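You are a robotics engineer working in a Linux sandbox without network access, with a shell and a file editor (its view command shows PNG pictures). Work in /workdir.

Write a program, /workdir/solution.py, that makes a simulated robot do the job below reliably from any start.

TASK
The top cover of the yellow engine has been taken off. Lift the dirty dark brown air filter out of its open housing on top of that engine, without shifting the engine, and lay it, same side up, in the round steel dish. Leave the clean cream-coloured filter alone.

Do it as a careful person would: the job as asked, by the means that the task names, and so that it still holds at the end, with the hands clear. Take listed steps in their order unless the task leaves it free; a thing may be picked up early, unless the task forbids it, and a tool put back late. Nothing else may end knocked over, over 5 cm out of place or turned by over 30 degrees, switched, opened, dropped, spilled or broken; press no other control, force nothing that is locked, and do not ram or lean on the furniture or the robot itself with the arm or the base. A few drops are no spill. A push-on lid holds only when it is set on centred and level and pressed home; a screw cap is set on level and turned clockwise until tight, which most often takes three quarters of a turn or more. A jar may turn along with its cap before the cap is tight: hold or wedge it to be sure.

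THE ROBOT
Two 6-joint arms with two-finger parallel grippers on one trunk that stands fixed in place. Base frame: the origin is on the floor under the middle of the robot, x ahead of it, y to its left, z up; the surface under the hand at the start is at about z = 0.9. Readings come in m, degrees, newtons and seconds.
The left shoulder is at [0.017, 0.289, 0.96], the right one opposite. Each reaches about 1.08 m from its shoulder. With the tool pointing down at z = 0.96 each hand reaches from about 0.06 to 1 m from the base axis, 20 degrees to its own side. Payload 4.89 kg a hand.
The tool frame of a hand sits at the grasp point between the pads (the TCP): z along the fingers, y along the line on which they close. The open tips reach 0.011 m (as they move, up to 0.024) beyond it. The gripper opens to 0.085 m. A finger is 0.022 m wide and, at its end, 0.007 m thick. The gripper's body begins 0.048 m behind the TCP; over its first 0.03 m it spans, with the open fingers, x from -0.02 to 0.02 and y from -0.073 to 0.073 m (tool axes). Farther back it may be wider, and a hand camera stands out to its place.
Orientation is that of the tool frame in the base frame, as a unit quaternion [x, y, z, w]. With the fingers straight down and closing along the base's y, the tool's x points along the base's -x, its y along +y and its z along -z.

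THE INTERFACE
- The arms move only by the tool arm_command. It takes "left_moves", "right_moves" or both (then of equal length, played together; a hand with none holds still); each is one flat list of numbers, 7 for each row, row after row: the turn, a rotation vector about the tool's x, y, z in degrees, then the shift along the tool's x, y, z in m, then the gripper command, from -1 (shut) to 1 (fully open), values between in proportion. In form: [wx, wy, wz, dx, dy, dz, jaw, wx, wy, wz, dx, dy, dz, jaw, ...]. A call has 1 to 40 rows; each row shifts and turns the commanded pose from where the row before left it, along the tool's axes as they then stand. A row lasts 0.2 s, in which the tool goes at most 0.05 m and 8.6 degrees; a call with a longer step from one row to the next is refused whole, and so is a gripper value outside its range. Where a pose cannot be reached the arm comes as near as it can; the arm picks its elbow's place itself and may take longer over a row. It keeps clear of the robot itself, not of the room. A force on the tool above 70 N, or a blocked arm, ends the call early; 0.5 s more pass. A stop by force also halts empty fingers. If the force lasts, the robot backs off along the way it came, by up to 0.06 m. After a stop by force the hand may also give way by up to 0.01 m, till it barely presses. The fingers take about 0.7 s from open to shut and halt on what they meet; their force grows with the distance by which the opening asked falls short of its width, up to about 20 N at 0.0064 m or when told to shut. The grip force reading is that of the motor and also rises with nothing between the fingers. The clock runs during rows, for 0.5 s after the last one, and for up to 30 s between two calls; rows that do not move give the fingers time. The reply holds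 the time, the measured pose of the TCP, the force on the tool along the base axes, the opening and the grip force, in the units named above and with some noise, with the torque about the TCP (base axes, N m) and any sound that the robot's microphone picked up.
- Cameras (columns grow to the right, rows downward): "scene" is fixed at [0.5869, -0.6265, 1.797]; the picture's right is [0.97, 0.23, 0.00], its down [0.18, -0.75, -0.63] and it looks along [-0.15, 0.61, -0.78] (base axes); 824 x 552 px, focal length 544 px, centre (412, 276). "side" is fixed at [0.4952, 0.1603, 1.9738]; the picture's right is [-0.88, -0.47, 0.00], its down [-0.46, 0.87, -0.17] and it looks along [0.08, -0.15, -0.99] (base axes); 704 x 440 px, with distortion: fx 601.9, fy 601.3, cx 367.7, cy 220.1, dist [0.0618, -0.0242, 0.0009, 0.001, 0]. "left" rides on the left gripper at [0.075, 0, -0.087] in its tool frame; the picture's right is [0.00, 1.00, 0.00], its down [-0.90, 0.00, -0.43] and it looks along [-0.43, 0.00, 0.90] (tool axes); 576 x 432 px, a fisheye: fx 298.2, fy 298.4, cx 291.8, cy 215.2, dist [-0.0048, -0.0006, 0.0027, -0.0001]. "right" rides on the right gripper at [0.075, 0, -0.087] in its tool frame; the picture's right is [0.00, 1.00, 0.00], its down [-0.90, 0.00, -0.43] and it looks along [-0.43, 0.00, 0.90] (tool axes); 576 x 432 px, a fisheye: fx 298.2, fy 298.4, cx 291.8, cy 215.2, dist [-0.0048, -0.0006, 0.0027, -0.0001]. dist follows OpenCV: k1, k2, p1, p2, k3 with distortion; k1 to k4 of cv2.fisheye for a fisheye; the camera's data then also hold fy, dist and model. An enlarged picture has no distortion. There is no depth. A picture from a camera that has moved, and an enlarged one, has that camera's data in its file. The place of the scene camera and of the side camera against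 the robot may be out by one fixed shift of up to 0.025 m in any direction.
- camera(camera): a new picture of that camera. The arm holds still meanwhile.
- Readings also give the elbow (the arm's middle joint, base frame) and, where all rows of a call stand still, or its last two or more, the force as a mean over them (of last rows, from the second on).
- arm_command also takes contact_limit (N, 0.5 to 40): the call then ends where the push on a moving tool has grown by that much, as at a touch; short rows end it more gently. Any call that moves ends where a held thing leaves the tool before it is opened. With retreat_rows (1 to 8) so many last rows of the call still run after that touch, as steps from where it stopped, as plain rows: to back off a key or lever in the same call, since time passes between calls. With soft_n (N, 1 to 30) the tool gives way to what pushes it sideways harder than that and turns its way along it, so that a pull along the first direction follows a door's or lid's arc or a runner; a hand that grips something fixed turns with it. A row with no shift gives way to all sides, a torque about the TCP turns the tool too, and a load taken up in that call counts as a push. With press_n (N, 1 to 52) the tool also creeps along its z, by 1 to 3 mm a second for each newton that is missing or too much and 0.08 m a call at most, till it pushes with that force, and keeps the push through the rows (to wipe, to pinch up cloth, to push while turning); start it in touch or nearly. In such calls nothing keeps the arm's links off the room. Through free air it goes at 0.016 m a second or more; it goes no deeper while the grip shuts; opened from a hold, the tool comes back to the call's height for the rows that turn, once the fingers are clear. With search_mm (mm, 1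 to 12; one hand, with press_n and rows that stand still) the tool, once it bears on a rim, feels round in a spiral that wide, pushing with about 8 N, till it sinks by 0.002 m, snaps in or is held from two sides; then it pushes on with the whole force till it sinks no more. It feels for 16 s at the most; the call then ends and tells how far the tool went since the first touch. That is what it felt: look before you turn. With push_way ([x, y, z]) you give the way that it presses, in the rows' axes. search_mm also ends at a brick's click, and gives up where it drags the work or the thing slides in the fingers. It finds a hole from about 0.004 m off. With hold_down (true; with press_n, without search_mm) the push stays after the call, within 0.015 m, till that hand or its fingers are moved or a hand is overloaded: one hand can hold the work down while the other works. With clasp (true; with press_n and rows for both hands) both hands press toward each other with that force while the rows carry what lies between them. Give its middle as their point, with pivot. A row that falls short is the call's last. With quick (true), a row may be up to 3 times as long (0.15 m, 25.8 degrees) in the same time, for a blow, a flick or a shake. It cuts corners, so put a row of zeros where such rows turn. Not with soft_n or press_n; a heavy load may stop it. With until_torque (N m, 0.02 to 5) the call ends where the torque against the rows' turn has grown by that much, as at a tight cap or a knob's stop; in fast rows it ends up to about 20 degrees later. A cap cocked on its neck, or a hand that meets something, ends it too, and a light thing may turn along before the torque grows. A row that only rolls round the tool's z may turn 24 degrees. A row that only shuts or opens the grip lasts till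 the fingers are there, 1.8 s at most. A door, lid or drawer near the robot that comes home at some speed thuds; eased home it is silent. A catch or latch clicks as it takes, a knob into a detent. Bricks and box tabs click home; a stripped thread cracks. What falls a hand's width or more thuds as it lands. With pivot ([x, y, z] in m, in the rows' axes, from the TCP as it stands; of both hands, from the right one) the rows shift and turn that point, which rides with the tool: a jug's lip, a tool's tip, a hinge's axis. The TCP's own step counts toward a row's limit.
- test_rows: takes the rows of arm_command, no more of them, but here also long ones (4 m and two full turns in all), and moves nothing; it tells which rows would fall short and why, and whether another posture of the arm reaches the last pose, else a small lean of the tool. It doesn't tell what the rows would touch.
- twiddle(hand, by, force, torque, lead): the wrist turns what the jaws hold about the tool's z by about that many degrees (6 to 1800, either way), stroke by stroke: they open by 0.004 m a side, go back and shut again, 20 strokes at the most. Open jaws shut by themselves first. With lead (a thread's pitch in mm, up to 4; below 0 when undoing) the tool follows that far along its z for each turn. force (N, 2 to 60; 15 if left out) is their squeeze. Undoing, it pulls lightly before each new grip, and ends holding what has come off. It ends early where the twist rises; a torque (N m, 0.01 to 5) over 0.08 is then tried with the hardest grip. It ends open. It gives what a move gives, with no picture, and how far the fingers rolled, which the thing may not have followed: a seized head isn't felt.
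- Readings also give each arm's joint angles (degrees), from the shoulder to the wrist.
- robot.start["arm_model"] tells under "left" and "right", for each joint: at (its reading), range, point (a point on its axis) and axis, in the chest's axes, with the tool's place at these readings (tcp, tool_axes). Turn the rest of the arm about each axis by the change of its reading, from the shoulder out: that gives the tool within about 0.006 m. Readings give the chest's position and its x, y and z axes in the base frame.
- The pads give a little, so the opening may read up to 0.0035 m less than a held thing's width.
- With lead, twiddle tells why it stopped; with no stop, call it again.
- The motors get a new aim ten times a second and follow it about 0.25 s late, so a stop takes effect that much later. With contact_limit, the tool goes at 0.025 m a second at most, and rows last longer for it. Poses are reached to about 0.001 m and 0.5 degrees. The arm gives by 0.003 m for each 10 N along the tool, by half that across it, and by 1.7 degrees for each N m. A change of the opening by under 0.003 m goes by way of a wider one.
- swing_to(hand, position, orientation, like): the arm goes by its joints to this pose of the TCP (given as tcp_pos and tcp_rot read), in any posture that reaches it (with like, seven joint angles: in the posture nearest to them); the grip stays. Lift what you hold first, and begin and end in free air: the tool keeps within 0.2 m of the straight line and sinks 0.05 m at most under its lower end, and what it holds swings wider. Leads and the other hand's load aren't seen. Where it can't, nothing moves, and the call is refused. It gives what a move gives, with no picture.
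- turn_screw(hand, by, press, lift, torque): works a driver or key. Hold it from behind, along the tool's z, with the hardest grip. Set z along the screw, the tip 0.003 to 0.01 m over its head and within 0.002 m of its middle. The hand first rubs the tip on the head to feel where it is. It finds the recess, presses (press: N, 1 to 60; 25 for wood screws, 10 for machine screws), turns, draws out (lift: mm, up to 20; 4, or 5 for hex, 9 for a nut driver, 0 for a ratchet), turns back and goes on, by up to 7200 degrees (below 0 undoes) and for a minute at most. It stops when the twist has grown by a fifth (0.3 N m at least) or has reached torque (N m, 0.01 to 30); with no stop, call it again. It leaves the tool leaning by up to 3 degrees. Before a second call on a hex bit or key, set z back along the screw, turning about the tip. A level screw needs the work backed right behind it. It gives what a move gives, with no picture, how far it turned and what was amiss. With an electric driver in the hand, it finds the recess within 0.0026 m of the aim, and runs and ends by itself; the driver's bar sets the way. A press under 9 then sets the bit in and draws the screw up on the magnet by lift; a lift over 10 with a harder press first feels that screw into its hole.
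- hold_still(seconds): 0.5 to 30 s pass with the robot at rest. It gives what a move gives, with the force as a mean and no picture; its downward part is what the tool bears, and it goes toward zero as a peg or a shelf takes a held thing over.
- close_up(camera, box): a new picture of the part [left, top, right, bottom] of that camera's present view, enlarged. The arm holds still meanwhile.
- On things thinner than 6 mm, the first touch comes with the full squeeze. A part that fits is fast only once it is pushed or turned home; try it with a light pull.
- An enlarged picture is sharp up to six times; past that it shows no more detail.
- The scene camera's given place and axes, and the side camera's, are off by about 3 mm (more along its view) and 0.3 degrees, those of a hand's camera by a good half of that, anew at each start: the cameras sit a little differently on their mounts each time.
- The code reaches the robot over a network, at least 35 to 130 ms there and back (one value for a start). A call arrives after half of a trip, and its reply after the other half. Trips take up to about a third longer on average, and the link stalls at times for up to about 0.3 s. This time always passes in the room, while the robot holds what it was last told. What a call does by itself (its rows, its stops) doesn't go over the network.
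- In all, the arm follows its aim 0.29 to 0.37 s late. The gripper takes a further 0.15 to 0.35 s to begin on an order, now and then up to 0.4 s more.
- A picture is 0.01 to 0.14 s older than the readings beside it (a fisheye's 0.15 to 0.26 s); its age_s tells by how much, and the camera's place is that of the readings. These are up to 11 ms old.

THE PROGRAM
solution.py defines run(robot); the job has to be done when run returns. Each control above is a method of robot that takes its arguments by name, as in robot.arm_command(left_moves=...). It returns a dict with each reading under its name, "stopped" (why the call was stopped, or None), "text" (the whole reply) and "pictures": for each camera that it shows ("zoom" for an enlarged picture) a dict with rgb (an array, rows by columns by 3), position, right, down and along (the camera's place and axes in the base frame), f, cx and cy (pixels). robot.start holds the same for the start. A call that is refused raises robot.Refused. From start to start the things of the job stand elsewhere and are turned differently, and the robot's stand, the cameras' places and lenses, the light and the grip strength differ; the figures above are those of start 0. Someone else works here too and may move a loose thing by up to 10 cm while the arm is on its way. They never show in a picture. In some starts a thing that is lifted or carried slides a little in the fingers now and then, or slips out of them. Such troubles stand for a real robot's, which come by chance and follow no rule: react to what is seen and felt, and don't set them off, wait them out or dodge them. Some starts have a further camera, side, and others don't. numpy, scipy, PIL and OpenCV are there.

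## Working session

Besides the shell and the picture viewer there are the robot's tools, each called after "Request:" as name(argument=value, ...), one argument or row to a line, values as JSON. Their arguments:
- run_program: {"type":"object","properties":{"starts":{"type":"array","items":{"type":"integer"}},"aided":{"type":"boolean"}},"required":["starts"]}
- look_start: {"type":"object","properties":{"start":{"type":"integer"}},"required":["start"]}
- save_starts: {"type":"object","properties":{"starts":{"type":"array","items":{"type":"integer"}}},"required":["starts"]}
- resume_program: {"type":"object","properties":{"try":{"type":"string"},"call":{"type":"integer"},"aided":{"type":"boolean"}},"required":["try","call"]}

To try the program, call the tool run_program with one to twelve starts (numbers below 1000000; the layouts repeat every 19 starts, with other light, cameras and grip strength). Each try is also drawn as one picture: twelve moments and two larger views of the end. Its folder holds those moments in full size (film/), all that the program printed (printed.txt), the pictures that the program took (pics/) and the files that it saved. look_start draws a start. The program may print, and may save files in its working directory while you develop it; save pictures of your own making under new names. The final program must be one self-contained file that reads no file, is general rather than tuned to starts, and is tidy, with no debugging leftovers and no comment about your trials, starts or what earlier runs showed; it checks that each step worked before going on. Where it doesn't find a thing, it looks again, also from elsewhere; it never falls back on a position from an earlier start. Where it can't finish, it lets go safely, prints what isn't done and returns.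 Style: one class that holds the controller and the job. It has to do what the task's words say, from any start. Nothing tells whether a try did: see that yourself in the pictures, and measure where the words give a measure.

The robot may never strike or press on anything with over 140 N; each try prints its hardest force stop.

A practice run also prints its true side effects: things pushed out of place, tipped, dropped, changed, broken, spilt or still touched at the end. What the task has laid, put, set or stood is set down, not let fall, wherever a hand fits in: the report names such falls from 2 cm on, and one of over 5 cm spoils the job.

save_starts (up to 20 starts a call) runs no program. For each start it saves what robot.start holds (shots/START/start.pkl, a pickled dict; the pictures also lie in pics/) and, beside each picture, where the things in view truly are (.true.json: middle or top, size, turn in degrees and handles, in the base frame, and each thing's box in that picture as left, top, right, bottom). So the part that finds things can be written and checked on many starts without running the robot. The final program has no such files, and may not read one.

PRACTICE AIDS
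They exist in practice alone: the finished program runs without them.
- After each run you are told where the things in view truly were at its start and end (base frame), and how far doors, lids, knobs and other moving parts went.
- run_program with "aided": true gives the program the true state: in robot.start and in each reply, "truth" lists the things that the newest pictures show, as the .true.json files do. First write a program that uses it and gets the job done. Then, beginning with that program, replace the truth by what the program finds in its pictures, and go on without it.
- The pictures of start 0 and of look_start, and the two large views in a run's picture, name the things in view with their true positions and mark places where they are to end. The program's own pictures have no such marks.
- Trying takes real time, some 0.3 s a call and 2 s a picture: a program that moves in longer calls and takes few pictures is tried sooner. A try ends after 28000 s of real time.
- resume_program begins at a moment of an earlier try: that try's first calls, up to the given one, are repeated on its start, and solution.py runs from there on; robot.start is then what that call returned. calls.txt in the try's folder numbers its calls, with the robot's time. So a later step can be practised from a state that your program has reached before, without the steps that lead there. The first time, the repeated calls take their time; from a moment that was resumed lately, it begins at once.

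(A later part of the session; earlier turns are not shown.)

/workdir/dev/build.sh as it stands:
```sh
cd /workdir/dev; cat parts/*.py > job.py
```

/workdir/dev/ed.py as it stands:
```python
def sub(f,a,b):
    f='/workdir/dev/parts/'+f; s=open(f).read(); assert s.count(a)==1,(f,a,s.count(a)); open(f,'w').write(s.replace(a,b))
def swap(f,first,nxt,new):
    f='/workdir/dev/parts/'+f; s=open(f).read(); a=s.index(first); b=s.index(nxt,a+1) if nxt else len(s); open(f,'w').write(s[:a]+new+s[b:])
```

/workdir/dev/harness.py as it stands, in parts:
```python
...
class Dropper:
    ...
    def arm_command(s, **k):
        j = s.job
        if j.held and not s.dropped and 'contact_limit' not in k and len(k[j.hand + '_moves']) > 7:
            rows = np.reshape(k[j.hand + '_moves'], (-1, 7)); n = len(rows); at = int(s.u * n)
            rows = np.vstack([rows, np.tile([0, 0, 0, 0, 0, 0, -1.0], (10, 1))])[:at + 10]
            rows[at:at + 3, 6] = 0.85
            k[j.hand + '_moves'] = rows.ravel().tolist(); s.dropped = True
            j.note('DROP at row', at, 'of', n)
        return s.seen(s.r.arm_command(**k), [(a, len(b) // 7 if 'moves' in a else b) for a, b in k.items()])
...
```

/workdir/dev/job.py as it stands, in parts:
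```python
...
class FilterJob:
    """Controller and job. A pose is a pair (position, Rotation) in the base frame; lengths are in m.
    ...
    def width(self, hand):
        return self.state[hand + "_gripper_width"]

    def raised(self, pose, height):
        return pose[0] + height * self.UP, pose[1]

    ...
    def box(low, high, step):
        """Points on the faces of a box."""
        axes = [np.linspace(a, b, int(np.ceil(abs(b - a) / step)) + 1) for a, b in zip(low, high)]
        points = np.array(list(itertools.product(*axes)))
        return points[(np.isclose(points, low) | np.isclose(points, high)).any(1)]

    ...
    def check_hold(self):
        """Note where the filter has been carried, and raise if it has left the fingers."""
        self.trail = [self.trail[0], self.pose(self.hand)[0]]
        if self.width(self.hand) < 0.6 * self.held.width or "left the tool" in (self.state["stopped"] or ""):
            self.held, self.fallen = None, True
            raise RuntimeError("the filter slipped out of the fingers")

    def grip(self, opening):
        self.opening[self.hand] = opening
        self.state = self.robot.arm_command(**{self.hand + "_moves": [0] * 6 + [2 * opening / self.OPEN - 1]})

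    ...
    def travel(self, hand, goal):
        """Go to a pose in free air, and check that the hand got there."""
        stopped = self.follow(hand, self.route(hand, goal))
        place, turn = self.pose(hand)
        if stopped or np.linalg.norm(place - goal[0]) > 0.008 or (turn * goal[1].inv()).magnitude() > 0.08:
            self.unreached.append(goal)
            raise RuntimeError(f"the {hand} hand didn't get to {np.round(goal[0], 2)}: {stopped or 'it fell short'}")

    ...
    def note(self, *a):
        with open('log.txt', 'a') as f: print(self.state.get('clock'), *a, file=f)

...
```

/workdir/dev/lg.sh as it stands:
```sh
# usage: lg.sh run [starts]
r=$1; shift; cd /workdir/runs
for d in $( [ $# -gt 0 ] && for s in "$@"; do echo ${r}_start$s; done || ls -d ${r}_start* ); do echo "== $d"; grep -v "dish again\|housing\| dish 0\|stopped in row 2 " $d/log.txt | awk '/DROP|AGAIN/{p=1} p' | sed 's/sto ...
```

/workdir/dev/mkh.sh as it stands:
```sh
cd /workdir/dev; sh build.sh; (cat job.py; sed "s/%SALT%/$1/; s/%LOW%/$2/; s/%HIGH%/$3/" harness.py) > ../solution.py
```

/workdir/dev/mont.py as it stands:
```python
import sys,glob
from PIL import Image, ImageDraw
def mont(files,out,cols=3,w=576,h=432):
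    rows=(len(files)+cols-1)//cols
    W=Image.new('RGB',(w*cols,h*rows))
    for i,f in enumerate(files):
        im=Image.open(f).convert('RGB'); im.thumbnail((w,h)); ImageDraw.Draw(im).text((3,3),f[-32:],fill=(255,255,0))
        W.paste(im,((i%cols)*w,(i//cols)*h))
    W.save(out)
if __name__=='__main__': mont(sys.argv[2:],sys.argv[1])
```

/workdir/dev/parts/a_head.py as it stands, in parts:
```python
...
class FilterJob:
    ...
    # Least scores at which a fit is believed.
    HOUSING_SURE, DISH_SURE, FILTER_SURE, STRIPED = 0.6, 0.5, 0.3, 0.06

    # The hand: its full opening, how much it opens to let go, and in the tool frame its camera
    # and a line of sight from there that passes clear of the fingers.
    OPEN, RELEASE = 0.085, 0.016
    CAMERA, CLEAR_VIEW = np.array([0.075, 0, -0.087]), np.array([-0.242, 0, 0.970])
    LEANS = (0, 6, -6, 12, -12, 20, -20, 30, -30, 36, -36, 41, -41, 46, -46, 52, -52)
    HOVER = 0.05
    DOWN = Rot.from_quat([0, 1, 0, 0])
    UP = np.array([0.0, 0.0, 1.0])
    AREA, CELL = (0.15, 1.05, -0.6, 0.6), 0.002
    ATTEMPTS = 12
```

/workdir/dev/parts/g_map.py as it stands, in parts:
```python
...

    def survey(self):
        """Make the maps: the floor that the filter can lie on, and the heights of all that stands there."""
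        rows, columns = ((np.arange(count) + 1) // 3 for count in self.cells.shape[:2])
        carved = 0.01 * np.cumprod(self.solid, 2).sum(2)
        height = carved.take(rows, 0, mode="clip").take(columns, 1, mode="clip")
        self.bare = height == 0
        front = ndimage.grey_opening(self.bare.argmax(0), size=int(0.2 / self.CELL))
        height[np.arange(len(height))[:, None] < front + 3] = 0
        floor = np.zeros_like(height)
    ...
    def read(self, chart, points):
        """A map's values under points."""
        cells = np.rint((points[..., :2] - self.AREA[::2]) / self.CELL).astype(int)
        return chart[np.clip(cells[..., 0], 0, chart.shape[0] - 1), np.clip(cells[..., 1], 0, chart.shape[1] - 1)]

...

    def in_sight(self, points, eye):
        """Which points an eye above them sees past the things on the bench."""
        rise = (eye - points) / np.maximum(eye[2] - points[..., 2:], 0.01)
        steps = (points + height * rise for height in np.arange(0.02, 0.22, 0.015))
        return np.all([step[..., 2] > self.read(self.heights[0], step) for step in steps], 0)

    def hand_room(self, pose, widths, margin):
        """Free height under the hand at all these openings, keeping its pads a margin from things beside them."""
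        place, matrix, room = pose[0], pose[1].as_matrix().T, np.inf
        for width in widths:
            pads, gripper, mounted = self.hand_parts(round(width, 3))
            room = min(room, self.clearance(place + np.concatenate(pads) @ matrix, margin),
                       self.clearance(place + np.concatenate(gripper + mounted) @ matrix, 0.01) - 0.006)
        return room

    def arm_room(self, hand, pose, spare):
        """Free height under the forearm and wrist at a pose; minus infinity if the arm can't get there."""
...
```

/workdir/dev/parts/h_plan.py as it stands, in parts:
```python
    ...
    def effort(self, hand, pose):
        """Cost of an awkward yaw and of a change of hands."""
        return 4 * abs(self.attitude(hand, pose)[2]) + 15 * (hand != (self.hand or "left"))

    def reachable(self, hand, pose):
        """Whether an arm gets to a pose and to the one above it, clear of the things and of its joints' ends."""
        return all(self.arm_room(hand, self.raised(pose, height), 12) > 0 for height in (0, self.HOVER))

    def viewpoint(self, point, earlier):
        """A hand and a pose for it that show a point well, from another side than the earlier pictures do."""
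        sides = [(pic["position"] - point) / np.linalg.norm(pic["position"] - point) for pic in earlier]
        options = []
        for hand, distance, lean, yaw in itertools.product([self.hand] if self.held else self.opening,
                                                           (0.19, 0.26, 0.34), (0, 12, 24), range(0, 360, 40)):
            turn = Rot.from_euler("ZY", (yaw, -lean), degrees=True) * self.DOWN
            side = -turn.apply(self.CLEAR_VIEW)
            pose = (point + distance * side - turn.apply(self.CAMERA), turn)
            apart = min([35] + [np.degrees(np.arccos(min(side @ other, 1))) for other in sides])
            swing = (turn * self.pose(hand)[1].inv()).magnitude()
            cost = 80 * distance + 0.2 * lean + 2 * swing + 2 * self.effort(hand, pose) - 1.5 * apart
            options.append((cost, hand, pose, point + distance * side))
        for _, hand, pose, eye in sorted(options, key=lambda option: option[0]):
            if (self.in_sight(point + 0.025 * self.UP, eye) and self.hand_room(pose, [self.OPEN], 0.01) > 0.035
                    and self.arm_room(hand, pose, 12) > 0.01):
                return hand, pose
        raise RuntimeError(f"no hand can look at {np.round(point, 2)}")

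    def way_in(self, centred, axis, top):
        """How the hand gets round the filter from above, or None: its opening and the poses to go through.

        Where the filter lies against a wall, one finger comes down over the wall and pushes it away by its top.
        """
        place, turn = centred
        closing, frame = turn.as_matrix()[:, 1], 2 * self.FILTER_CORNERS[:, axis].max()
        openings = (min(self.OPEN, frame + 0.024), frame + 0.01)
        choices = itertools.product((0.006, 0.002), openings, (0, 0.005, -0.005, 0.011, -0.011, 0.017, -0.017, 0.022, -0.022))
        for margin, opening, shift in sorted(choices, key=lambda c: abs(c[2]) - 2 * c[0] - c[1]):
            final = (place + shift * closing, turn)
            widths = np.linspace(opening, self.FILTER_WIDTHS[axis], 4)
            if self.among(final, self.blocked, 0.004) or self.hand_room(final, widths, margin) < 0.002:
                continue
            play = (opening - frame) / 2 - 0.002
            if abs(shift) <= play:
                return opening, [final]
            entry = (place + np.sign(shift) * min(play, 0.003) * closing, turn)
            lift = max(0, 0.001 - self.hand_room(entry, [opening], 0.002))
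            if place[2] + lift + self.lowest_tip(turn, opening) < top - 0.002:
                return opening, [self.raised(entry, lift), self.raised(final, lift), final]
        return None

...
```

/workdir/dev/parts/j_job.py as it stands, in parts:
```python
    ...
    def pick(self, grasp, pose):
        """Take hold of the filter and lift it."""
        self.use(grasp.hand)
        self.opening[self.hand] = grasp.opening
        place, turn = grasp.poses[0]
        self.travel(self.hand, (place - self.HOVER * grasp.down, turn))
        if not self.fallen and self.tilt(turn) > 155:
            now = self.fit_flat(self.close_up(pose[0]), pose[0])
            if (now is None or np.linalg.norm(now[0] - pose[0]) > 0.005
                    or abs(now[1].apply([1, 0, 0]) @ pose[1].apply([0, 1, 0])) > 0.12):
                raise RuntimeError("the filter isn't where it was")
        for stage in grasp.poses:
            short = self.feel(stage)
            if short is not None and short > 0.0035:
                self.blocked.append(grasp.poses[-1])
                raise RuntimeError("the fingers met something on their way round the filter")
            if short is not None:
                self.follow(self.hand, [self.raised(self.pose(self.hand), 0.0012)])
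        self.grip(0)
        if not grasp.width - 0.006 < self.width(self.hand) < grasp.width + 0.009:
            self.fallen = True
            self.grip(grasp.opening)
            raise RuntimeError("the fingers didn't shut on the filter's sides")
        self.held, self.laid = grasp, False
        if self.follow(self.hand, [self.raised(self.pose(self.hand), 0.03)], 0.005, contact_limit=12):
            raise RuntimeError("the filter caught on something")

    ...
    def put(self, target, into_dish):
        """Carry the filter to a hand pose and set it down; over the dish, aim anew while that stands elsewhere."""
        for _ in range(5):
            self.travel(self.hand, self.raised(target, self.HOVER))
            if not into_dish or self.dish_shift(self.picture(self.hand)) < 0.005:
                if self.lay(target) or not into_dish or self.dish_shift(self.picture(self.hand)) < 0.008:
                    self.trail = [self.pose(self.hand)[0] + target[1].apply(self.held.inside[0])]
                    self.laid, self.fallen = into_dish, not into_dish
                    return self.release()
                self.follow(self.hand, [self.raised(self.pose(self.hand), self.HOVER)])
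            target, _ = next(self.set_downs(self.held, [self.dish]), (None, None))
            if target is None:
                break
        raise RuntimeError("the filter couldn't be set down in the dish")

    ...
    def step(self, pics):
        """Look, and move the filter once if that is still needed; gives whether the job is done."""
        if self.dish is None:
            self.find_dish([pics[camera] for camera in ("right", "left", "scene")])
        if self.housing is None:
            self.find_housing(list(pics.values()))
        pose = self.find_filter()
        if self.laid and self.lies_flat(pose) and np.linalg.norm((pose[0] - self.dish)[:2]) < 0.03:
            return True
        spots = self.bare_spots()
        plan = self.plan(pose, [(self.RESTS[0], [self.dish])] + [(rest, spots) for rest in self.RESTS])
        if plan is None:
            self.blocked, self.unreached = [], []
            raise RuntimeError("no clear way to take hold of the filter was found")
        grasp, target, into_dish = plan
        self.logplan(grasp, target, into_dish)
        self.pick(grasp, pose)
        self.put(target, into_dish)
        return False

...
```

Request:
run_program(
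  starts=[33,37],
  aided=true,
)

```text
start 33: the program ran to its end; ended at 116 s after 50 calls; force stops 0; side effects: none; picture: runs/012_start33/film.png
truly, at the start (base frame, m): dirty air filter middle [0.757, 0.14, 1.081], turned -90.0 degrees; steel parts dish middle [0.47, -0.206, 0.921], turned -86.0 degrees
truly, at the end (base frame, m): dirty air filter middle [0.473, -0.209, 0.924], turned -60.0 degrees; steel parts dish middle [0.47, -0.206, 0.921], turned -86.0 degrees; nylon door glide middle [0.63, -0.185, 0.916], turned -90.0 degrees; large flat screwdriver middle [0.697, -0.253, 0.914], turned -86.0 degrees; bent rail middle [0.613, -0.43, 0.91], turned to 18.0 degrees (shut -30.0, open 28.0); pinched door track middle [0.615, -0.43, 0.908], turned -90.0 degrees; air filter cover middle [0.42, -0.6, 0.927], turned -90.0 degrees; clean air filter middle [0.81, -0.17, 0.91], turned -85.0 degrees; spray button middle [0.551, 0.217, 1.102], slid to -0.0 (shut 0.0, open 0.003); penetrating oil spray middle [0.551, 0.217, 0.998], turned -28.0 degrees; bent rail middle [0.594, -0.81, 0.91], turned to -16.0 degrees (shut -30.0, open 28.0); spread door track middle [0.6, -0.81, 0.908], turned -90.0 degrees; hammer middle [0.75, -0.549, 0.916], turned 82.0 degrees
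truly, parts that move: bent rail turns from -30 (shut) to 28 (open) degrees: -16 at the start, -16 to 18 on the way, 18 at the end; flywheel turns from 0 (shut) to 360 (open) degrees: -0 at the start, -0 to -0 on the way, -0 at the end; spray button slides from 0 (shut) to 3 (open) mm: -0 at the start, -0 to -0 on the way, -0 at the end; bent rail turns from -30 (shut) to 28 (open) degrees: 18 at the start, 18 to 18 on the way, 18 at the end; bent rail turns from -30 (shut) to 28 (open) degrees: -16 at the start, -16 to -16 on the way, -16 at the end
Looking again: the filter slipped out of the fingers
Done: the dirty filter lies in the dish, pleats up.

start 37: the program ran to its end; ended at 93 s after 45 calls; force stops 0; side effects: none; picture: runs/012_start37/film.png
truly, at the start (base frame, m): dirty air filter middle [0.807, 0.19, 1.081], turned -90.0 degrees; steel parts dish middle [0.438, -0.114, 0.921], turned -120.0 degrees; spray button middle [0.601, 0.266, 1.102], slid to -0.0 (shut 0.0, open 0.003); penetrating oil spray middle [0.601, 0.266, 0.998], turned -28.0 degrees; small washer middle [0.762, 0.381, 1.09], turned -90.0 degrees; nylon door glide middle [0.68, -0.135, 0.916], turned -90.0 degrees; steel shim plate middle [0.761, 0.379, 1.087], turned -90.0 degrees; small washer middle [0.765, 0.402, 1.09], turned -90.0 degrees
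truly, at the end (base frame, m): dirty air filter middle [0.436, -0.118, 0.924], turned -62.0 degrees; steel parts dish middle [0.438, -0.114, 0.921], turned -120.0 degrees; nylon door glide middle [0.68, -0.135, 0.916], turned -90.0 degrees; large flat screwdriver middle [0.747, -0.203, 0.914], turned -86.0 degrees; bent rail middle [0.663, -0.38, 0.91], turned to 18.0 degrees (shut -30.0, open 28.0); pinched door track middle [0.665, -0.38, 0.908], turned -90.0 degrees; air filter cover middle [0.47, -0.55, 0.927], turned -90.0 degrees; spray button middle [0.601, 0.266, 1.102], slid to -0.0 (shut 0.0, open 0.003); penetrating oil spray middle [0.601, 0.266, 0.998], turned -28.0 degrees
truly, parts that move: spray button slides from 0 (shut) to 3 (open) mm: -0 at the start, -0 to -0 on the way, -0 at the end; flywheel turns from 0 (shut) to 360 (open) degrees: -0 at the start, -0 to -0 on the way, 0 at the end; bent rail turns from -30 (shut) to 28 (open) degrees: 18 at the start, 18 to 18 on the way, 18 at the end
Looking again: the filter slipped out of the fingers
Done: the dirty filter lies in the dish, pleats up.
```

```bash
cd /workdir/dev; sh lg.sh 012 | grep -v "flat"; cd ..; python3 - <<'EOF'
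import sys; sys.path.insert(0,'dev')
from mont import mont
mont([f'runs/011_start37/pics/{n}_zoom.png' for n in ('040','044','048','059','063','066','078','082','086')],'pics/m5.png',3,400,300)
EOF
```

```text
== 012_start33
24.1 DROP at row 14 of 17
31.2 AGAIN slip
31.2 TRUE [0.483, -0.192, 0.924] -136.0 0
58.5 any 0.59 pl 0.28 dk -0.97 [ 0.4831 -0.1915 0.9267] [45. -0. -3.]
58.5 settle 0.51 [ 0.4844 -0.1913 0.924 ] [45. 0. 0.]
58.5 plan left w 0.042 open 0.072 n 1 [ 0.4844 -0.1913 0.9438] [ -0. -0. -80.] -> [ 0.472 -0.207 0.944] [ 0. 0. -3.] dish
76.6 TRUE [0.482, -0.192, 0.924] -135.0 0
88.8 stop 13 : [0.472, -0.2065, 0.9447] [-0.6, 0.4, 1.5] 0.0419
89.9 stop 3 : [0.472, -0.2066, 0.9447] [0.1, -0.1, 1.9] 0.0419
89.9 TRUE [0.473, -0.209, 0.924] -60.0 0
106.4 any 0.49 pl 0.45 dk -1.02 [ 0.4741 -0.2084 0.9255] [-59. -1. 7.]
106.4 settle 0.47 [ 0.475 -0.2087 0.924 ] [-60. 0. 0.]
== 012_start37
22.5 DROP at row 14 of 18
28.1 AGAIN slip
28.1 TRUE [0.51, -0.05, 0.932] -133.0 47
54.3 any 0.53 pl 0.60 dk -1.03 [ 0.5101 -0.0485 0.9273] [49. 47. 3.]
54.3 plan left w 0.042 open 0.072 n 1 [ 0.5152 -0.0441 0.9459] [-13. 15. -87.] -> [ 0.438 -0.121 0.942] [23. 13. -5.] dish
71.6 TRUE [0.51, -0.049, 0.932] -134.0 46
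84.2 stop 13 : [0.4386, -0.1214, 0.9392] [0.2, -0.2, 1.5] 0.048
85.3 TRUE [0.436, -0.118, 0.924] -62.0 0
```

View /workdir/pics/m5.png

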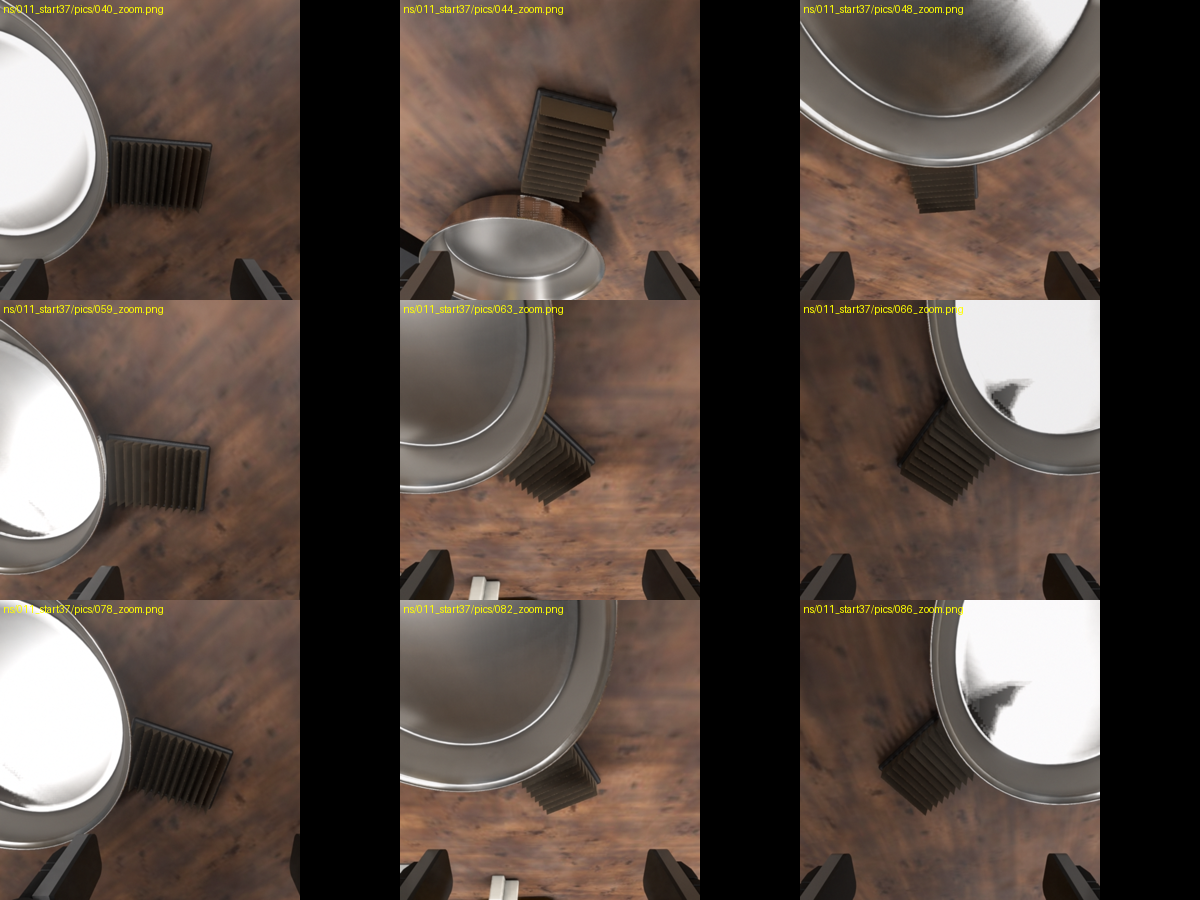

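```bash
cd /workdir/dev; python3 - <<'EOF'
from ed import *
swap('g_map.py','    def in_sight','    def hand_room','''    def in_sight(self, points, eye):
        """Which points an eye above them sees past the things on the bench."""
        rise = (eye - points) / np.maximum((eye - points)[..., 2:], 0.01)
        steps = (points + height * rise for height in np.geomspace(0.008, 0.22, 18))
        return np.all([step[..., 2] > self.read(self.heights[0], step) for step in steps], 0)

''')
swap('h_plan.py','    def viewpoint','    def way_in','''    def viewpoint(self, point, earlier):
        """A hand and a pose for it that show all round a point, from another side than the earlier pictures do."""
        sides = [(pic["position"] - point) / np.linalg.norm(pic["position"] - point) for pic in earlier]
        patch = point + self.box((-0.025, -0.025, 0.01), (0.025, 0.025, 0.01), 0.0125)
        options = []
        for hand, distance, lean, yaw in itertools.product([self.hand] if self.held else self.opening,
                                                           (0.19, 0.26, 0.34), (0, 12, 24), range(0, 360, 40)):
            turn = Rot.from_euler("ZY", (yaw, -lean), degrees=True) * self.DOWN
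            side = -turn.apply(self.CLEAR_VIEW)
            eye = point + distance * side
            pose = (eye - turn.apply(self.CAMERA), turn)
            apart = min([35] + [np.degrees(np.arccos(min(side @ other, 1))) for other in sides])
            swing = (turn * self.pose(hand)[1].inv()).magnitude()
            cost = 80 * distance + 0.2 * lean + 2 * swing + 2 * self.effort(hand, pose) - 1.5 * apart
            options.append((cost - 150 * self.in_sight(patch, eye).mean(), hand, pose))
        for _, hand, pose in sorted(options, key=lambda option: option[0]):
            if self.hand_room(pose, [self.OPEN], 0.01) > 0.035 and self.arm_room(hand, pose, 12) > 0.01:
                return hand, pose
        raise RuntimeError(f"no hand can look at {np.round(point, 2)}")

''')
sub('j_job.py','''        self.grip(0)
        if not grasp.width - 0.006 < self.width(self.hand) < grasp.width + 0.009:
            self.fallen = True
            self.grip(grasp.opening)
            raise RuntimeError("the fingers didn't shut on the filter's sides")
''','''        for opening in (grasp.width - 0.01, 0):
            self.grip(opening)
            if not grasp.width - 0.006 < self.width(self.hand) < grasp.width + 0.009:
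                self.fallen = True
                self.grip(grasp.opening)
                raise RuntimeError("the fingers didn't shut on the filter's sides")
''')
sub('a_head.py','''    HOVER = 0.05
''','''    # Heights at which the hand waits over a grasp, and crosses the dish's rim.
    HOVER, CARRY = 0.05, 0.085
''')
sub('j_job.py','''            self.travel(self.hand, self.raised(target, self.HOVER))
''','''            self.travel(self.hand, self.raised(target, self.CARRY if into_dish else self.HOVER))
''')
sub('h_plan.py','for height in (0, self.HOVER))','for height in (0, self.CARRY))')
sub('j_job.py','''            self.blocked, self.unreached = [], []
''','''            self.blocked, self.unreached = [], []
            self.clear_around(pose)
''')
sub('g_map.py','''    def survey(self):''','''    def clear_around(self, pose):
        """Take the filter itself out of the map, where it lies on a place that was never seen bare."""
        top = pose[0][2] + pose[1].apply(self.FILTER_CORNERS)[:, 2].max()
        offsets = np.abs((self.voxels[:, :, 0] - pose[0]) * (1, 1, 0) @ pose[1].as_matrix())
        low = self.BENCH + 0.01 * np.cumprod(self.solid, 2).sum(2) < top + 0.04
        self.solid[low & (offsets < np.add(self.FILTER_BOX[1], 0.022)).all(-1)] = False
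        self.survey()

    def survey(self):''')
s=open('harness.py').read()
s=s.replace("j.note('DROP at row', at, 'of', n)","j.note('DROP at row', at, 'of', n); cv2.imwrite('map.png', np.dstack([j.vacant * 255, (j.heights[0] - 0.9) * 1200, 0 * j.floor]).clip(0, 255).astype(np.uint8)[::-1, ::-1])")
open('harness.py','w').write(s)
EOF
sh build.sh; python3 t13.py | grep -o "view.*" | cut -c1-60 | sort | uniq -c | sort -rn | head -5; grep -c plan log.txt; rm log.txt; sh mkh.sh 4 0.68 0.86
```

```text
      3 view left [0.029 0.    0.103] [ 0. -0. 19.] 0.3
      3 view left [0.008 0.    0.107] [  0. -12.  22.] 0.3
      3 view left [0.008 0.    0.107] [  0. -12.  17.] 0.3
      2 view left [0.029 0.    0.103] [ 0. -0. 18.] 0.3
      2 view left [0.008 0.    0.107] [  0. -12.  17.] 0.4
31
```

Request:
run_program(
  starts=[39,40,41,42,43,44],
  aided=true,
)

```text
start 39: the program ran to its end; ended at 89 s after 46 calls; force stops 0; side effects: none; picture: runs/013_start39/film.png
truly, at the start (base frame, m): dirty air filter middle [0.707, 0.19, 1.081], turned -90.0 degrees; steel parts dish middle [0.378, -0.064, 0.921], turned 161.0 degrees; spray button middle [0.501, 0.267, 1.102], slid to -0.0 (shut 0.0, open 0.003); penetrating oil spray middle [0.501, 0.267, 0.998], turned -28.0 degrees; nylon door glide middle [0.58, -0.135, 0.916], turned -90.0 degrees; large flat screwdriver middle [0.647, -0.203, 0.914], turned -86.0 degrees
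truly, at the end (base frame, m): dirty air filter middle [0.377, -0.064, 0.924], turned -140.0 degrees; steel parts dish middle [0.378, -0.064, 0.921], turned 161.0 degrees; nylon door glide middle [0.58, -0.135, 0.916], turned -90.0 degrees; large flat screwdriver middle [0.647, -0.203, 0.914], turned -86.0 degrees; spray button middle [0.501, 0.267, 1.102], slid to -0.0 (shut 0.0, open 0.003); penetrating oil spray middle [0.501, 0.267, 0.998], turned -28.0 degrees; air filter cover middle [0.37, -0.55, 0.927], turned -90.0 degrees; bent rail middle [0.544, -0.76, 0.91], turned to -16.0 degrees (shut -30.0, open 28.0); bent rail middle [0.563, -0.38, 0.91], turned to 18.0 degrees (shut -30.0, open 28.0); spread door track middle [0.55, -0.76, 0.908], turned -90.0 degrees; pinched door track middle [0.565, -0.38, 0.908], turned -90.0 degrees; clean air filter middle [0.76, -0.12, 0.91], turned -85.0 degrees; yellow two-stroke engine middle [0.708, 0.236, 0.999], turned -90.0 degrees
truly, parts that move: spray button slides from 0 (shut) to 3 (open) mm: -0 at the start, -0 to -0 on the way, -0 at the end; bent rail turns from -30 (shut) to 28 (open) degrees: -16 at the start, -16 to -16 on the way, -16 at the end; flywheel turns from 0 (shut) to 360 (open) degrees: -0 at the start, -0 to -0 on the way, -0 at the end; bent rail turns from -30 (shut) to 28 (open) degrees: 18 at the start, 18 to 18 on the way, 18 at the end; bent rail turns from -30 (shut) to 28 (open) degrees: -16 at the start, -16 to -16 on the way, -16 at the end
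Looking again: the filter slipped out of the fingers
Done: the dirty filter lies in the dish, pleats up.

start 40: the program ran to its end; ended at 107 s after 58 calls; force stops 0; side effects: none; picture: runs/013_start40/film.png
truly, at the start (base frame, m): dirty air filter middle [0.757, 0.19, 1.081], turned -90.0 degrees; steel parts dish middle [0.414, -0.046, 0.921], turned 94.0 degrees; spray button middle [0.551, 0.267, 1.102], slid to -0.0 (shut 0.0, open 0.003); penetrating oil spray middle [0.551, 0.267, 0.998], turned -28.0 degrees
truly, at the end (base frame, m): dirty air filter middle [0.415, -0.043, 0.924], turned -140.0 degrees; steel parts dish middle [0.414, -0.046, 0.921], turned 95.0 degrees; nylon door glide middle [0.63, -0.135, 0.916], turned -90.0 degrees; large flat screwdriver middle [0.697, -0.202, 0.914], turned -86.0 degrees; spray button middle [0.551, 0.267, 1.102], slid to -0.0 (shut 0.0, open 0.003); penetrating oil spray middle [0.551, 0.267, 0.998], turned -28.0 degrees; air filter cover middle [0.42, -0.55, 0.927], turned -90.0 degrees; bent rail middle [0.613, -0.38, 0.91], turned to 18.0 degrees (shut -30.0, open 28.0); clean air filter middle [0.81, -0.12, 0.91], turned -85.0 degrees; pinched door track middle [0.615, -0.38, 0.908], turned -90.0 degrees; bent rail middle [0.594, -0.76, 0.91], turned to -16.0 degrees (shut -30.0, open 28.0); yellow two-stroke engine middle [0.758, 0.236, 0.999], turned -90.0 degrees; spread door track middle [0.6, -0.76, 0.908], turned -90.0 degrees
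truly, parts that move: spray button slides from 0 (shut) to 3 (open) mm: -0 at the start, -0 to -0 on the way, -0 at the end; bent rail turns from -30 (shut) to 28 (open) degrees: -16 at the start, -16 to -16 on the way, -16 at the end; flywheel turns from 0 (shut) to 360 (open) degrees: -0 at the start, -0 to -0 on the way, 0 at the end; bent rail turns from -30 (shut) to 28 (open) degrees: 18 at the start, 18 to 18 on the way, 18 at the end; bent rail turns from -30 (shut) to 28 (open) degrees: -16 at the start, -16 to -16 on the way, -16 at the end
Looking again: the filter isn't where it was
Looking again: the filter slipped out of the fingers
Done: the dirty filter lies in the dish, pleats up.

start 41: the program ran to its end; ended at 106 s after 54 calls; force stops 0; side effects: none; picture: runs/013_start41/film.png
truly, at the start (base frame, m): dirty air filter middle [0.707, 0.19, 1.081], turned -90.0 degrees; steel parts dish middle [0.33, 0.003, 0.921], turned -61.0 degrees; spray button middle [0.501, 0.267, 1.102], slid to -0.0 (shut 0.0, open 0.003); nylon door glide middle [0.58, -0.135, 0.916], turned -90.0 degrees; penetrating oil spray middle [0.501, 0.267, 0.998], turned -28.0 degrees; small washer middle [0.662, 0.381, 1.09], turned -90.0 degrees; steel shim plate middle [0.661, 0.379, 1.087], turned -90.0 degrees; small washer middle [0.665, 0.402, 1.09], turned -90.0 degrees; large flat screwdriver middle [0.647, -0.203, 0.914], turned -86.0 degrees
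truly, at the end (base frame, m): dirty air filter middle [0.336, 0.003, 0.924], turned -140.0 degrees; steel parts dish middle [0.33, 0.003, 0.921], turned -61.0 degrees; spray button middle [0.501, 0.267, 1.102], slid to -0.0 (shut 0.0, open 0.003); penetrating oil spray middle [0.501, 0.267, 0.998], turned -28.0 degrees; nylon door glide middle [0.58, -0.135, 0.916], turned -90.0 degrees; large flat screwdriver middle [0.647, -0.203, 0.914], turned -86.0 degrees; air filter cover middle [0.37, -0.55, 0.927], turned -90.0 degrees; bent rail middle [0.544, -0.76, 0.91], turned to -16.0 degrees (shut -30.0, open 28.0); spread door track middle [0.55, -0.76, 0.908], turned -90.0 degrees; yellow two-stroke engine middle [0.708, 0.236, 0.999], turned -90.0 degrees
truly, parts that move: spray button slides from 0 (shut) to 3 (open) mm: -0 at the start, -0 to -0 on the way, -0 at the end; bent rail turns from -30 (shut) to 28 (open) degrees: -16 at the start, -16 to -16 on the way, -16 at the end; flywheel turns from 0 (shut) to 360 (open) degrees: -0 at the start, -0 to -0 on the way, -0 at the end; bent rail turns from -30 (shut) to 28 (open) degrees: -16 at the start, -16 to -16 on the way, -16 at the end; bent rail turns from -30 (shut) to 28 (open) degrees: 18 at the start, 18 to 18 on the way, 18 at the end
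Looking again: the filter slipped out of the fingers
Done: the dirty filter lies in the dish, pleats up.

start 42: the program ran to its end; ended at 90 s after 43 calls; force stops 0; side effects: old filter was dropped, not set down; dirty air filter was let fall 13 cm into its place; picture: runs/013_start42/film.png
truly, at the start (base frame, m): dirty air filter middle [0.757, 0.19, 1.081], turned -90.0 degrees; steel parts dish middle [0.544, 0.044, 0.921], turned 51.0 degrees; spray button middle [0.551, 0.267, 1.102], slid to -0.0 (shut 0.0, open 0.003); penetrating oil spray middle [0.551, 0.267, 0.998], turned -28.0 degrees; small washer middle [0.712, 0.381, 1.09], turned -90.0 degrees; steel shim plate middle [0.711, 0.379, 1.087], turned -90.0 degrees; nylon door glide middle [0.63, -0.135, 0.916], turned -90.0 degrees; small washer middle [0.715, 0.402, 1.09], turned -90.0 degrees
truly, at the end (base frame, m): dirty air filter middle [0.545, 0.043, 0.924], turned -120.0 degrees; steel parts dish middle [0.544, 0.044, 0.921], turned 51.0 degrees; nylon door glide middle [0.63, -0.135, 0.916], turned -90.0 degrees; spray button middle [0.551, 0.267, 1.102], slid to -0.0 (shut 0.0, open 0.003); large flat screwdriver middle [0.697, -0.203, 0.914], turned -86.0 degrees; penetrating oil spray middle [0.551, 0.267, 0.998], turned -28.0 degrees; yellow two-stroke engine middle [0.758, 0.236, 0.999], turned -90.0 degrees; flywheel middle [0.831, 0.17, 0.98], turned to -0.0 degrees (shut 0.0, open 360.0); clean air filter middle [0.81, -0.12, 0.91], turned -85.0 degrees; bottle cap middle [0.94, -0.09, 1.085], turned -90.0 degrees; air filter cover middle [0.42, -0.55, 0.927], turned -90.0 degrees; small washer middle [0.712, 0.381, 1.09], turned -90.0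 degrees; steel shim plate middle [0.711, 0.379, 1.087], turned -90.0 degrees; fuel mix bottle middle [0.94, -0.09, 0.995], turned -90.0 degrees; bent rail middle [0.594, -0.76, 0.91], turned to -16.0 degrees (shut -30.0, open 28.0); timber block middle [0.769, 0.34, 0.954], turned -90.0 degrees
truly, parts that move: spray button slides from 0 (shut) to 3 (open) mm: -0 at the start, -0 to -0 on the way, -0 at the end; bent rail turns from -30 (shut) to 28 (open) degrees: -16 at the start, -16 to 18 on the way, -16 at the end; flywheel turns from 0 (shut) to 360 (open) degrees: -0 at the start, -0 to -0 on the way, -0 at the end
Looking again: the filter slipped out of the fingers
Done: the dirty filter lies in the dish, pleats up.

start 43: the program ran to its end; ended at 100 s after 47 calls; force stops 0; side effects: none; picture: runs/013_start43/film.png
truly, at the start (base frame, m): dirty air filter middle [0.757, 0.19, 1.081], turned -90.0 degrees; steel parts dish middle [0.381, -0.045, 0.921], turned -149.0 degrees; spray button middle [0.551, 0.267, 1.102], slid to -0.0 (shut 0.0, open 0.003); penetrating oil spray middle [0.551, 0.267, 0.998], turned -28.0 degrees; small washer middle [0.712, 0.381, 1.09], turned -90.0 degrees; steel shim plate middle [0.711, 0.379, 1.087], turned -90.0 degrees; small washer middle [0.715, 0.402, 1.09], turned -90.0 degrees; nylon door glide middle [0.63, -0.135, 0.916], turned -90.0 degrees
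truly, at the end (base frame, m): dirty air filter middle [0.38, -0.044, 0.924], turned 116.0 degrees; steel parts dish middle [0.381, -0.045, 0.921], turned -149.0 degrees; nylon door glide middle [0.63, -0.135, 0.916], turned -90.0 degrees; large flat screwdriver middle [0.697, -0.203, 0.914], turned -86.0 degrees; spray button middle [0.551, 0.267, 1.102], slid to -0.0 (shut 0.0, open 0.003); penetrating oil spray middle [0.551, 0.267, 0.998], turned -28.0 degrees; air filter cover middle [0.42, -0.55, 0.927], turned -90.0 degrees; bent rail middle [0.594, -0.76, 0.91], turned to -16.0 degrees (shut -30.0, open 28.0); bent rail middle [0.613, -0.38, 0.91], turned to 18.0 degrees (shut -30.0, open 28.0); spread door track middle [0.6, -0.76, 0.908], turned -90.0 degrees; pinched door track middle [0.615, -0.38, 0.908], turned -90.0 degrees
truly, parts that move: spray button slides from 0 (shut) to 3 (open) mm: -0 at the start, -0 to -0 on the way, -0 at the end; bent rail turns from -30 (shut) to 28 (open) degrees: -16 at the start, -16 to -16 on the way, -16 at the end; flywheel turns from 0 (shut) to 360 (open) degrees: -0 at the start, -0 to -0 on the way, -0 at the end; bent rail turns from -30 (shut) to 28 (open) degrees: 18 at the start, 18 to 18 on the way, 18 at the end; bent rail turns from -30 (shut) to 28 (open) degrees: -16 at the start, -16 to -16 on the way, -16 at the end
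Looking again: the filter slipped out of the fingers
Done: the dirty filter lies in the dish, pleats up.

start 44: the program ran to its end; ended at 216 s after 86 calls; force stops 0; side effects: none; picture: runs/013_start44/film.png
truly, at the start (base frame, m): dirty air filter middle [0.807, 0.19, 1.081], turned -90.0 degrees; steel parts dish middle [0.584, -0.01, 0.921], turned -158.0 degrees; spray button middle [0.601, 0.266, 1.102], slid to -0.0 (shut 0.0, open 0.003); penetrating oil spray middle [0.601, 0.266, 0.998], turned -28.0 degrees; small washer middle [0.762, 0.381, 1.09], turned -90.0 degrees; steel shim plate middle [0.761, 0.379, 1.087], turned -90.0 degrees; small washer middle [0.765, 0.402, 1.09], turned -90.0 degrees
truly, at the end (base frame, m): dirty air filter middle [0.58, -0.014, 0.924], turned -40.0 degrees; steel parts dish middle [0.584, -0.01, 0.921], turned -158.0 degrees; nylon door glide middle [0.68, -0.135, 0.916], turned -90.0 degrees; spray button middle [0.601, 0.266, 1.102], slid to -0.0 (shut 0.0, open 0.003); large flat screwdriver middle [0.747, -0.203, 0.914], turned -86.0 degrees; penetrating oil spray middle [0.601, 0.266, 0.998], turned -28.0 degrees; yellow two-stroke engine middle [0.808, 0.236, 0.999], turned -90.0 degrees; flywheel middle [0.881, 0.17, 0.98], turned to -0.0 degrees (shut 0.0, open 360.0); clean air filter middle [0.86, -0.12, 0.91], turned -85.0 degrees; bottle cap middle [0.99, -0.09, 1.085], turned -90.0 degrees; small washer middle [0.762, 0.381, 1.09], turned -90.0 degrees; steel shim plate middle [0.761, 0.379, 1.087], turned -90.0 degrees; fuel mix bottle middle [0.99, -0.09, 0.995], turned -90.0 degrees; timber block middle [0.819, 0.34, 0.954], turned -90.0 degrees; small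 washer middle [0.765, 0.402, 1.09], turned -90.0 degrees; bent rail middle [0.663, -0.38, 0.91], turned to 18.0 degrees (shut -30.0, open 28.0)
truly, parts that move: spray button slides from 0 (shut) to 3 (open) mm: -0 at the start, -0 to -0 on the way, -0 at the end; flywheel turns from 0 (shut) to 360 (open) degrees: -0 at the start, -0 to -0 on the way, -0 at the end; bent rail turns from -30 (shut) to 28 (open) degrees: 18 at the start, -16 to 18 on the way, 18 at the end
Looking again: the filter slipped out of the fingers
Done: the dirty filter lies in the dish, pleats up.
```

```bash
cd /workdir/dev; sh lg.sh 013 | grep -v "flat\|stop [0-9]* *\(:\|(r\)"
```

```text
== 013_start39
22.6 DROP at row 12 of 15
28.9 AGAIN slip
28.9 TRUE [0.394, -0.057, 0.924] -126.0 0
55.1 any 0.59 pl 0.29 dk -0.96 [ 0.3926 -0.0559 0.9222] [54. -1. -1.]
55.1 settle 0.55 [ 0.3927 -0.0557 0.924 ] [54. 0. 0.]
55.1 plan left w 0.064 open 0.08 n 3 [ 0.3862 -0.0646 0.9393] [-0. 0. 20.] -> [ 0.375 -0.064 0.939] [-0. -0. 7.] dish
70.3 TRUE [0.393, -0.059, 0.924] -126.0 0
71.3 TRUE [0.392, -0.06, 0.924] -126.0 0
72.2 TRUE [0.387, -0.066, 0.924] -126.0 0
83.8 TRUE [0.377, -0.064, 0.924] -140.0 0
== 013_start40
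16.5 AGAIN the filter isn't where it was
20.2 plan left w 0.064 open 0.085 n 1 [0.7614 0.2412 1.0963] [ 0. -0. 31.] -> [ 0.412 -0.047 0.939] [ 0. -0. 3.] dish
26.7 TRUE [0.761, 0.242, 1.081] -74.0 0
31.6 DROP at row 12 of 18
36.9 AGAIN slip
36.9 TRUE [0.514, 0.037, 0.91] -118.0 0
66.5 any 0.61 pl 0.39 dk -1.07 [0.5144 0.0371 0.9122] [-118. -1. 3.]
66.5 settle 0.57 [0.5153 0.037 0.91 ] [-117. 0. 0.]
66.5 plan left w 0.064 open 0.085 n 3 [0.5218 0.0461 0.9252] [ 3. 5. 12.] -> [ 0.413 -0.049 0.939] [5. 4. 3.] dish
81.8 TRUE [0.515, 0.038, 0.91] -117.0 0
84.0 TRUE [0.519, 0.047, 0.91] -117.0 0
98.7 TRUE [0.415, -0.043, 0.924] -140.0 0
== 013_start41
24.8 DROP at row 12 of 16
29.9 AGAIN slip
29.9 TRUE [0.393, 0.036, 0.952] -131.0 0
49.6 any 0.67 pl 0.67 dk -1.51 [0.3912 0.0359 0.9518] [-131. -1. -5.]
49.6 plan left w 0.064 open 0.085 n 1 [0.3914 0.0361 0.9671] [-1. 1. 9.] -> [0.333 0.005 0.939] [-4. -3. 7.] dish
62.7 TRUE [0.392, 0.035, 0.952] -131.0 1
74.3 TRUE [0.336, 0.003, 0.924] -140.0 0
88.4 any 0.15 pl nan dk -1.54 [0.226 0.0542 0.8891] [120. 40. 154.]
== 013_start42
24.6 DROP at row 7 of 10
30.1 AGAIN slip
30.1 TRUE [0.561, 0.041, 0.924] -99.0 0
52.7 any 0.58 pl 0.24 dk -0.95 [0.5617 0.0411 0.9252] [-99. -3. 2.]
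52.7 settle 0.53 [0.5622 0.0411 0.924 ] [-99. 0. 0.]
52.7 plan left w 0.064 open 0.085 n 1 [0.5622 0.0411 0.9393] [ 0. -0. 28.] -> [0.545 0.044 0.939] [-0. -0. 8.] dish
69.2 TRUE [0.561, 0.042, 0.924] -99.0 0
81.7 TRUE [0.545, 0.043, 0.924] -120.0 0
== 013_start43
24.9 DROP at row 13 of 16
32.0 AGAIN slip
32.0 TRUE [0.454, 0.009, 0.935] -138.0 57
56.8 any 0.48 pl 0.62 dk -1.43 [0.456 0.0099 0.9323] [44. 53. 5.]
56.8 plan left w 0.042 open 0.072 n 1 [0.4611 0.0193 0.9497] [-17. 25. 85.] -> [ 0.376 -0.037 0.942] [-20. -12. -5.] dish
76.5 TRUE [0.453, 0.013, 0.934] -143.0 55
92.2 TRUE [0.38, -0.044, 0.924] 116.0 0
== 013_start44
24.1 DROP at row 7 of 11
28.2 AGAIN slip
28.2 TRUE [0.697, 0.11, 0.91] 41.0 180
53.3 any 0.65 pl nan dk -0.64 [0.6959 0.1097 0.9097] [-139. 2. -180.]
53.3 settle 0.64 [0.6955 0.1095 0.91 ] [-139. 0. -180.]
53.3 plan left w 0.042 open 0.072 n 1 [0.6825 0.1047 0.9323] [ 20. -22. 68.] -> [ 0.498 -0.205 0.932] [-26. -15. -5.] rest 180
82.5 TRUE [0.694, 0.115, 0.91] 41.0 180
116.4 any 0.71 pl nan dk -0.79 [ 0.5053 -0.2191 0.9102] [ -60. -1. -180.]
116.4 settle 0.71 [ 0.5052 -0.2191 0.91 ] [ -60. 0. -180.]
116.4 plan left w 0.064 open 0.085 n 1 [ 0.4959 -0.2243 0.9284] [ 15. -26. 85.] -> [ 0.516 -0.208 0.937] [-24. 42. 84.] rest 101
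131.4 TRUE [0.506, -0.219, 0.91] -60.0 180
144.3 TRUE [0.502, -0.216, 0.923] -60.0 101
166.3 any 0.64 pl 0.29 dk -1.55 [ 0.5017 -0.2159 0.9213] [ 120. 2. -101.]
166.3 settle 0.62 [ 0.5012 -0.2158 0.9226] [ 120. 0. -101.]
166.3 plan right w 0.064 open 0.085 n 1 [ 0.4879 -0.2235 0.9374] [ 23. -40. 5.] -> [ 0.588 -0.002 0.947] [-30. 25. 12.] dish
191.9 TRUE [0.506, -0.214, 0.923] -60.0 101
207.0 TRUE [0.58, -0.014, 0.924] -40.0 0
```

```bash
cd /workdir/dev; sh lg.sh 013 42 39 | grep "stop\|flat"; sed -n 28,43p ../runs/013_start42/calls.txt | tr '\n' ';'; sh build.sh; cat job.py > ../solution.py; cat >> ../solution.py <<'EOF'

class T(FilterJob):
    puts = 0
    def put(self, target, into_dish):
        self.puts += 1
        D = {(0.378,-0.064):(0.06,'n'),(0.414,-0.046):(0.09,'n'),(0.33,0.003):(0.13,'n'),(0.544,0.044):(0.13,'high'),(0.381,-0.045):(0.13,'side')}
        H, V = min(D.items(), key=lambda kv: np.linalg.norm(np.subtract(kv[0], self.dish[:2])))[1]
        if self.puts == 1:
            print('case', H, V)
            self.travel(self.hand, self.raised(target, H)); self.grip(0.08); self.grip(0); self.check_hold()
        if V == 'high': self.travel(self.hand, self.raised(target, 0.2))
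        if V == 'side': self.travel(self.hand, (target[0] + (0, -0.15, 0.085), target[1]))
        FilterJob.put(self, target, into_dish)
def run(robot): T(robot).run()
EOF
```

```text
80.6 stop 20 : [0.5455, 0.0432, 0.9395] [-0.5, -0.5, 1.1] 0.064
81.7 stop 3 : [0.5454, 0.0432, 0.9394] [-1.1, -0.9, 0.2] 0.064
87.0 flat 0.61 pl 0.38 dk -1.35 [0.5465 0.043 0.924 ] [60. 0. 0.]
82.8 stop 19 : [0.3761, -0.0629, 0.9406] [0.2, 0.4, 1.2] 0.0642
86.5 flat 0.52 pl 0.41 dk -1.41 [ 0.3763 -0.0616 0.924 ] [40. 0. 0.]
28 66.2 s arm_command;29 69.2 s arm_command;30 70.8 s arm_command;31 71.8 s arm_command;32 73.9 s arm_command;33 75.5 s arm_command;34 75.6 s camera;35 80.6 s arm_command;36 81.7 s arm_command;37 83.0 s arm_command;38 84.6 s arm_command;39 84.7 s camera;40 87.0 s arm_command;41 87.1 s camera;42 87.8 s close_up;43 89.6 s arm_command;
```

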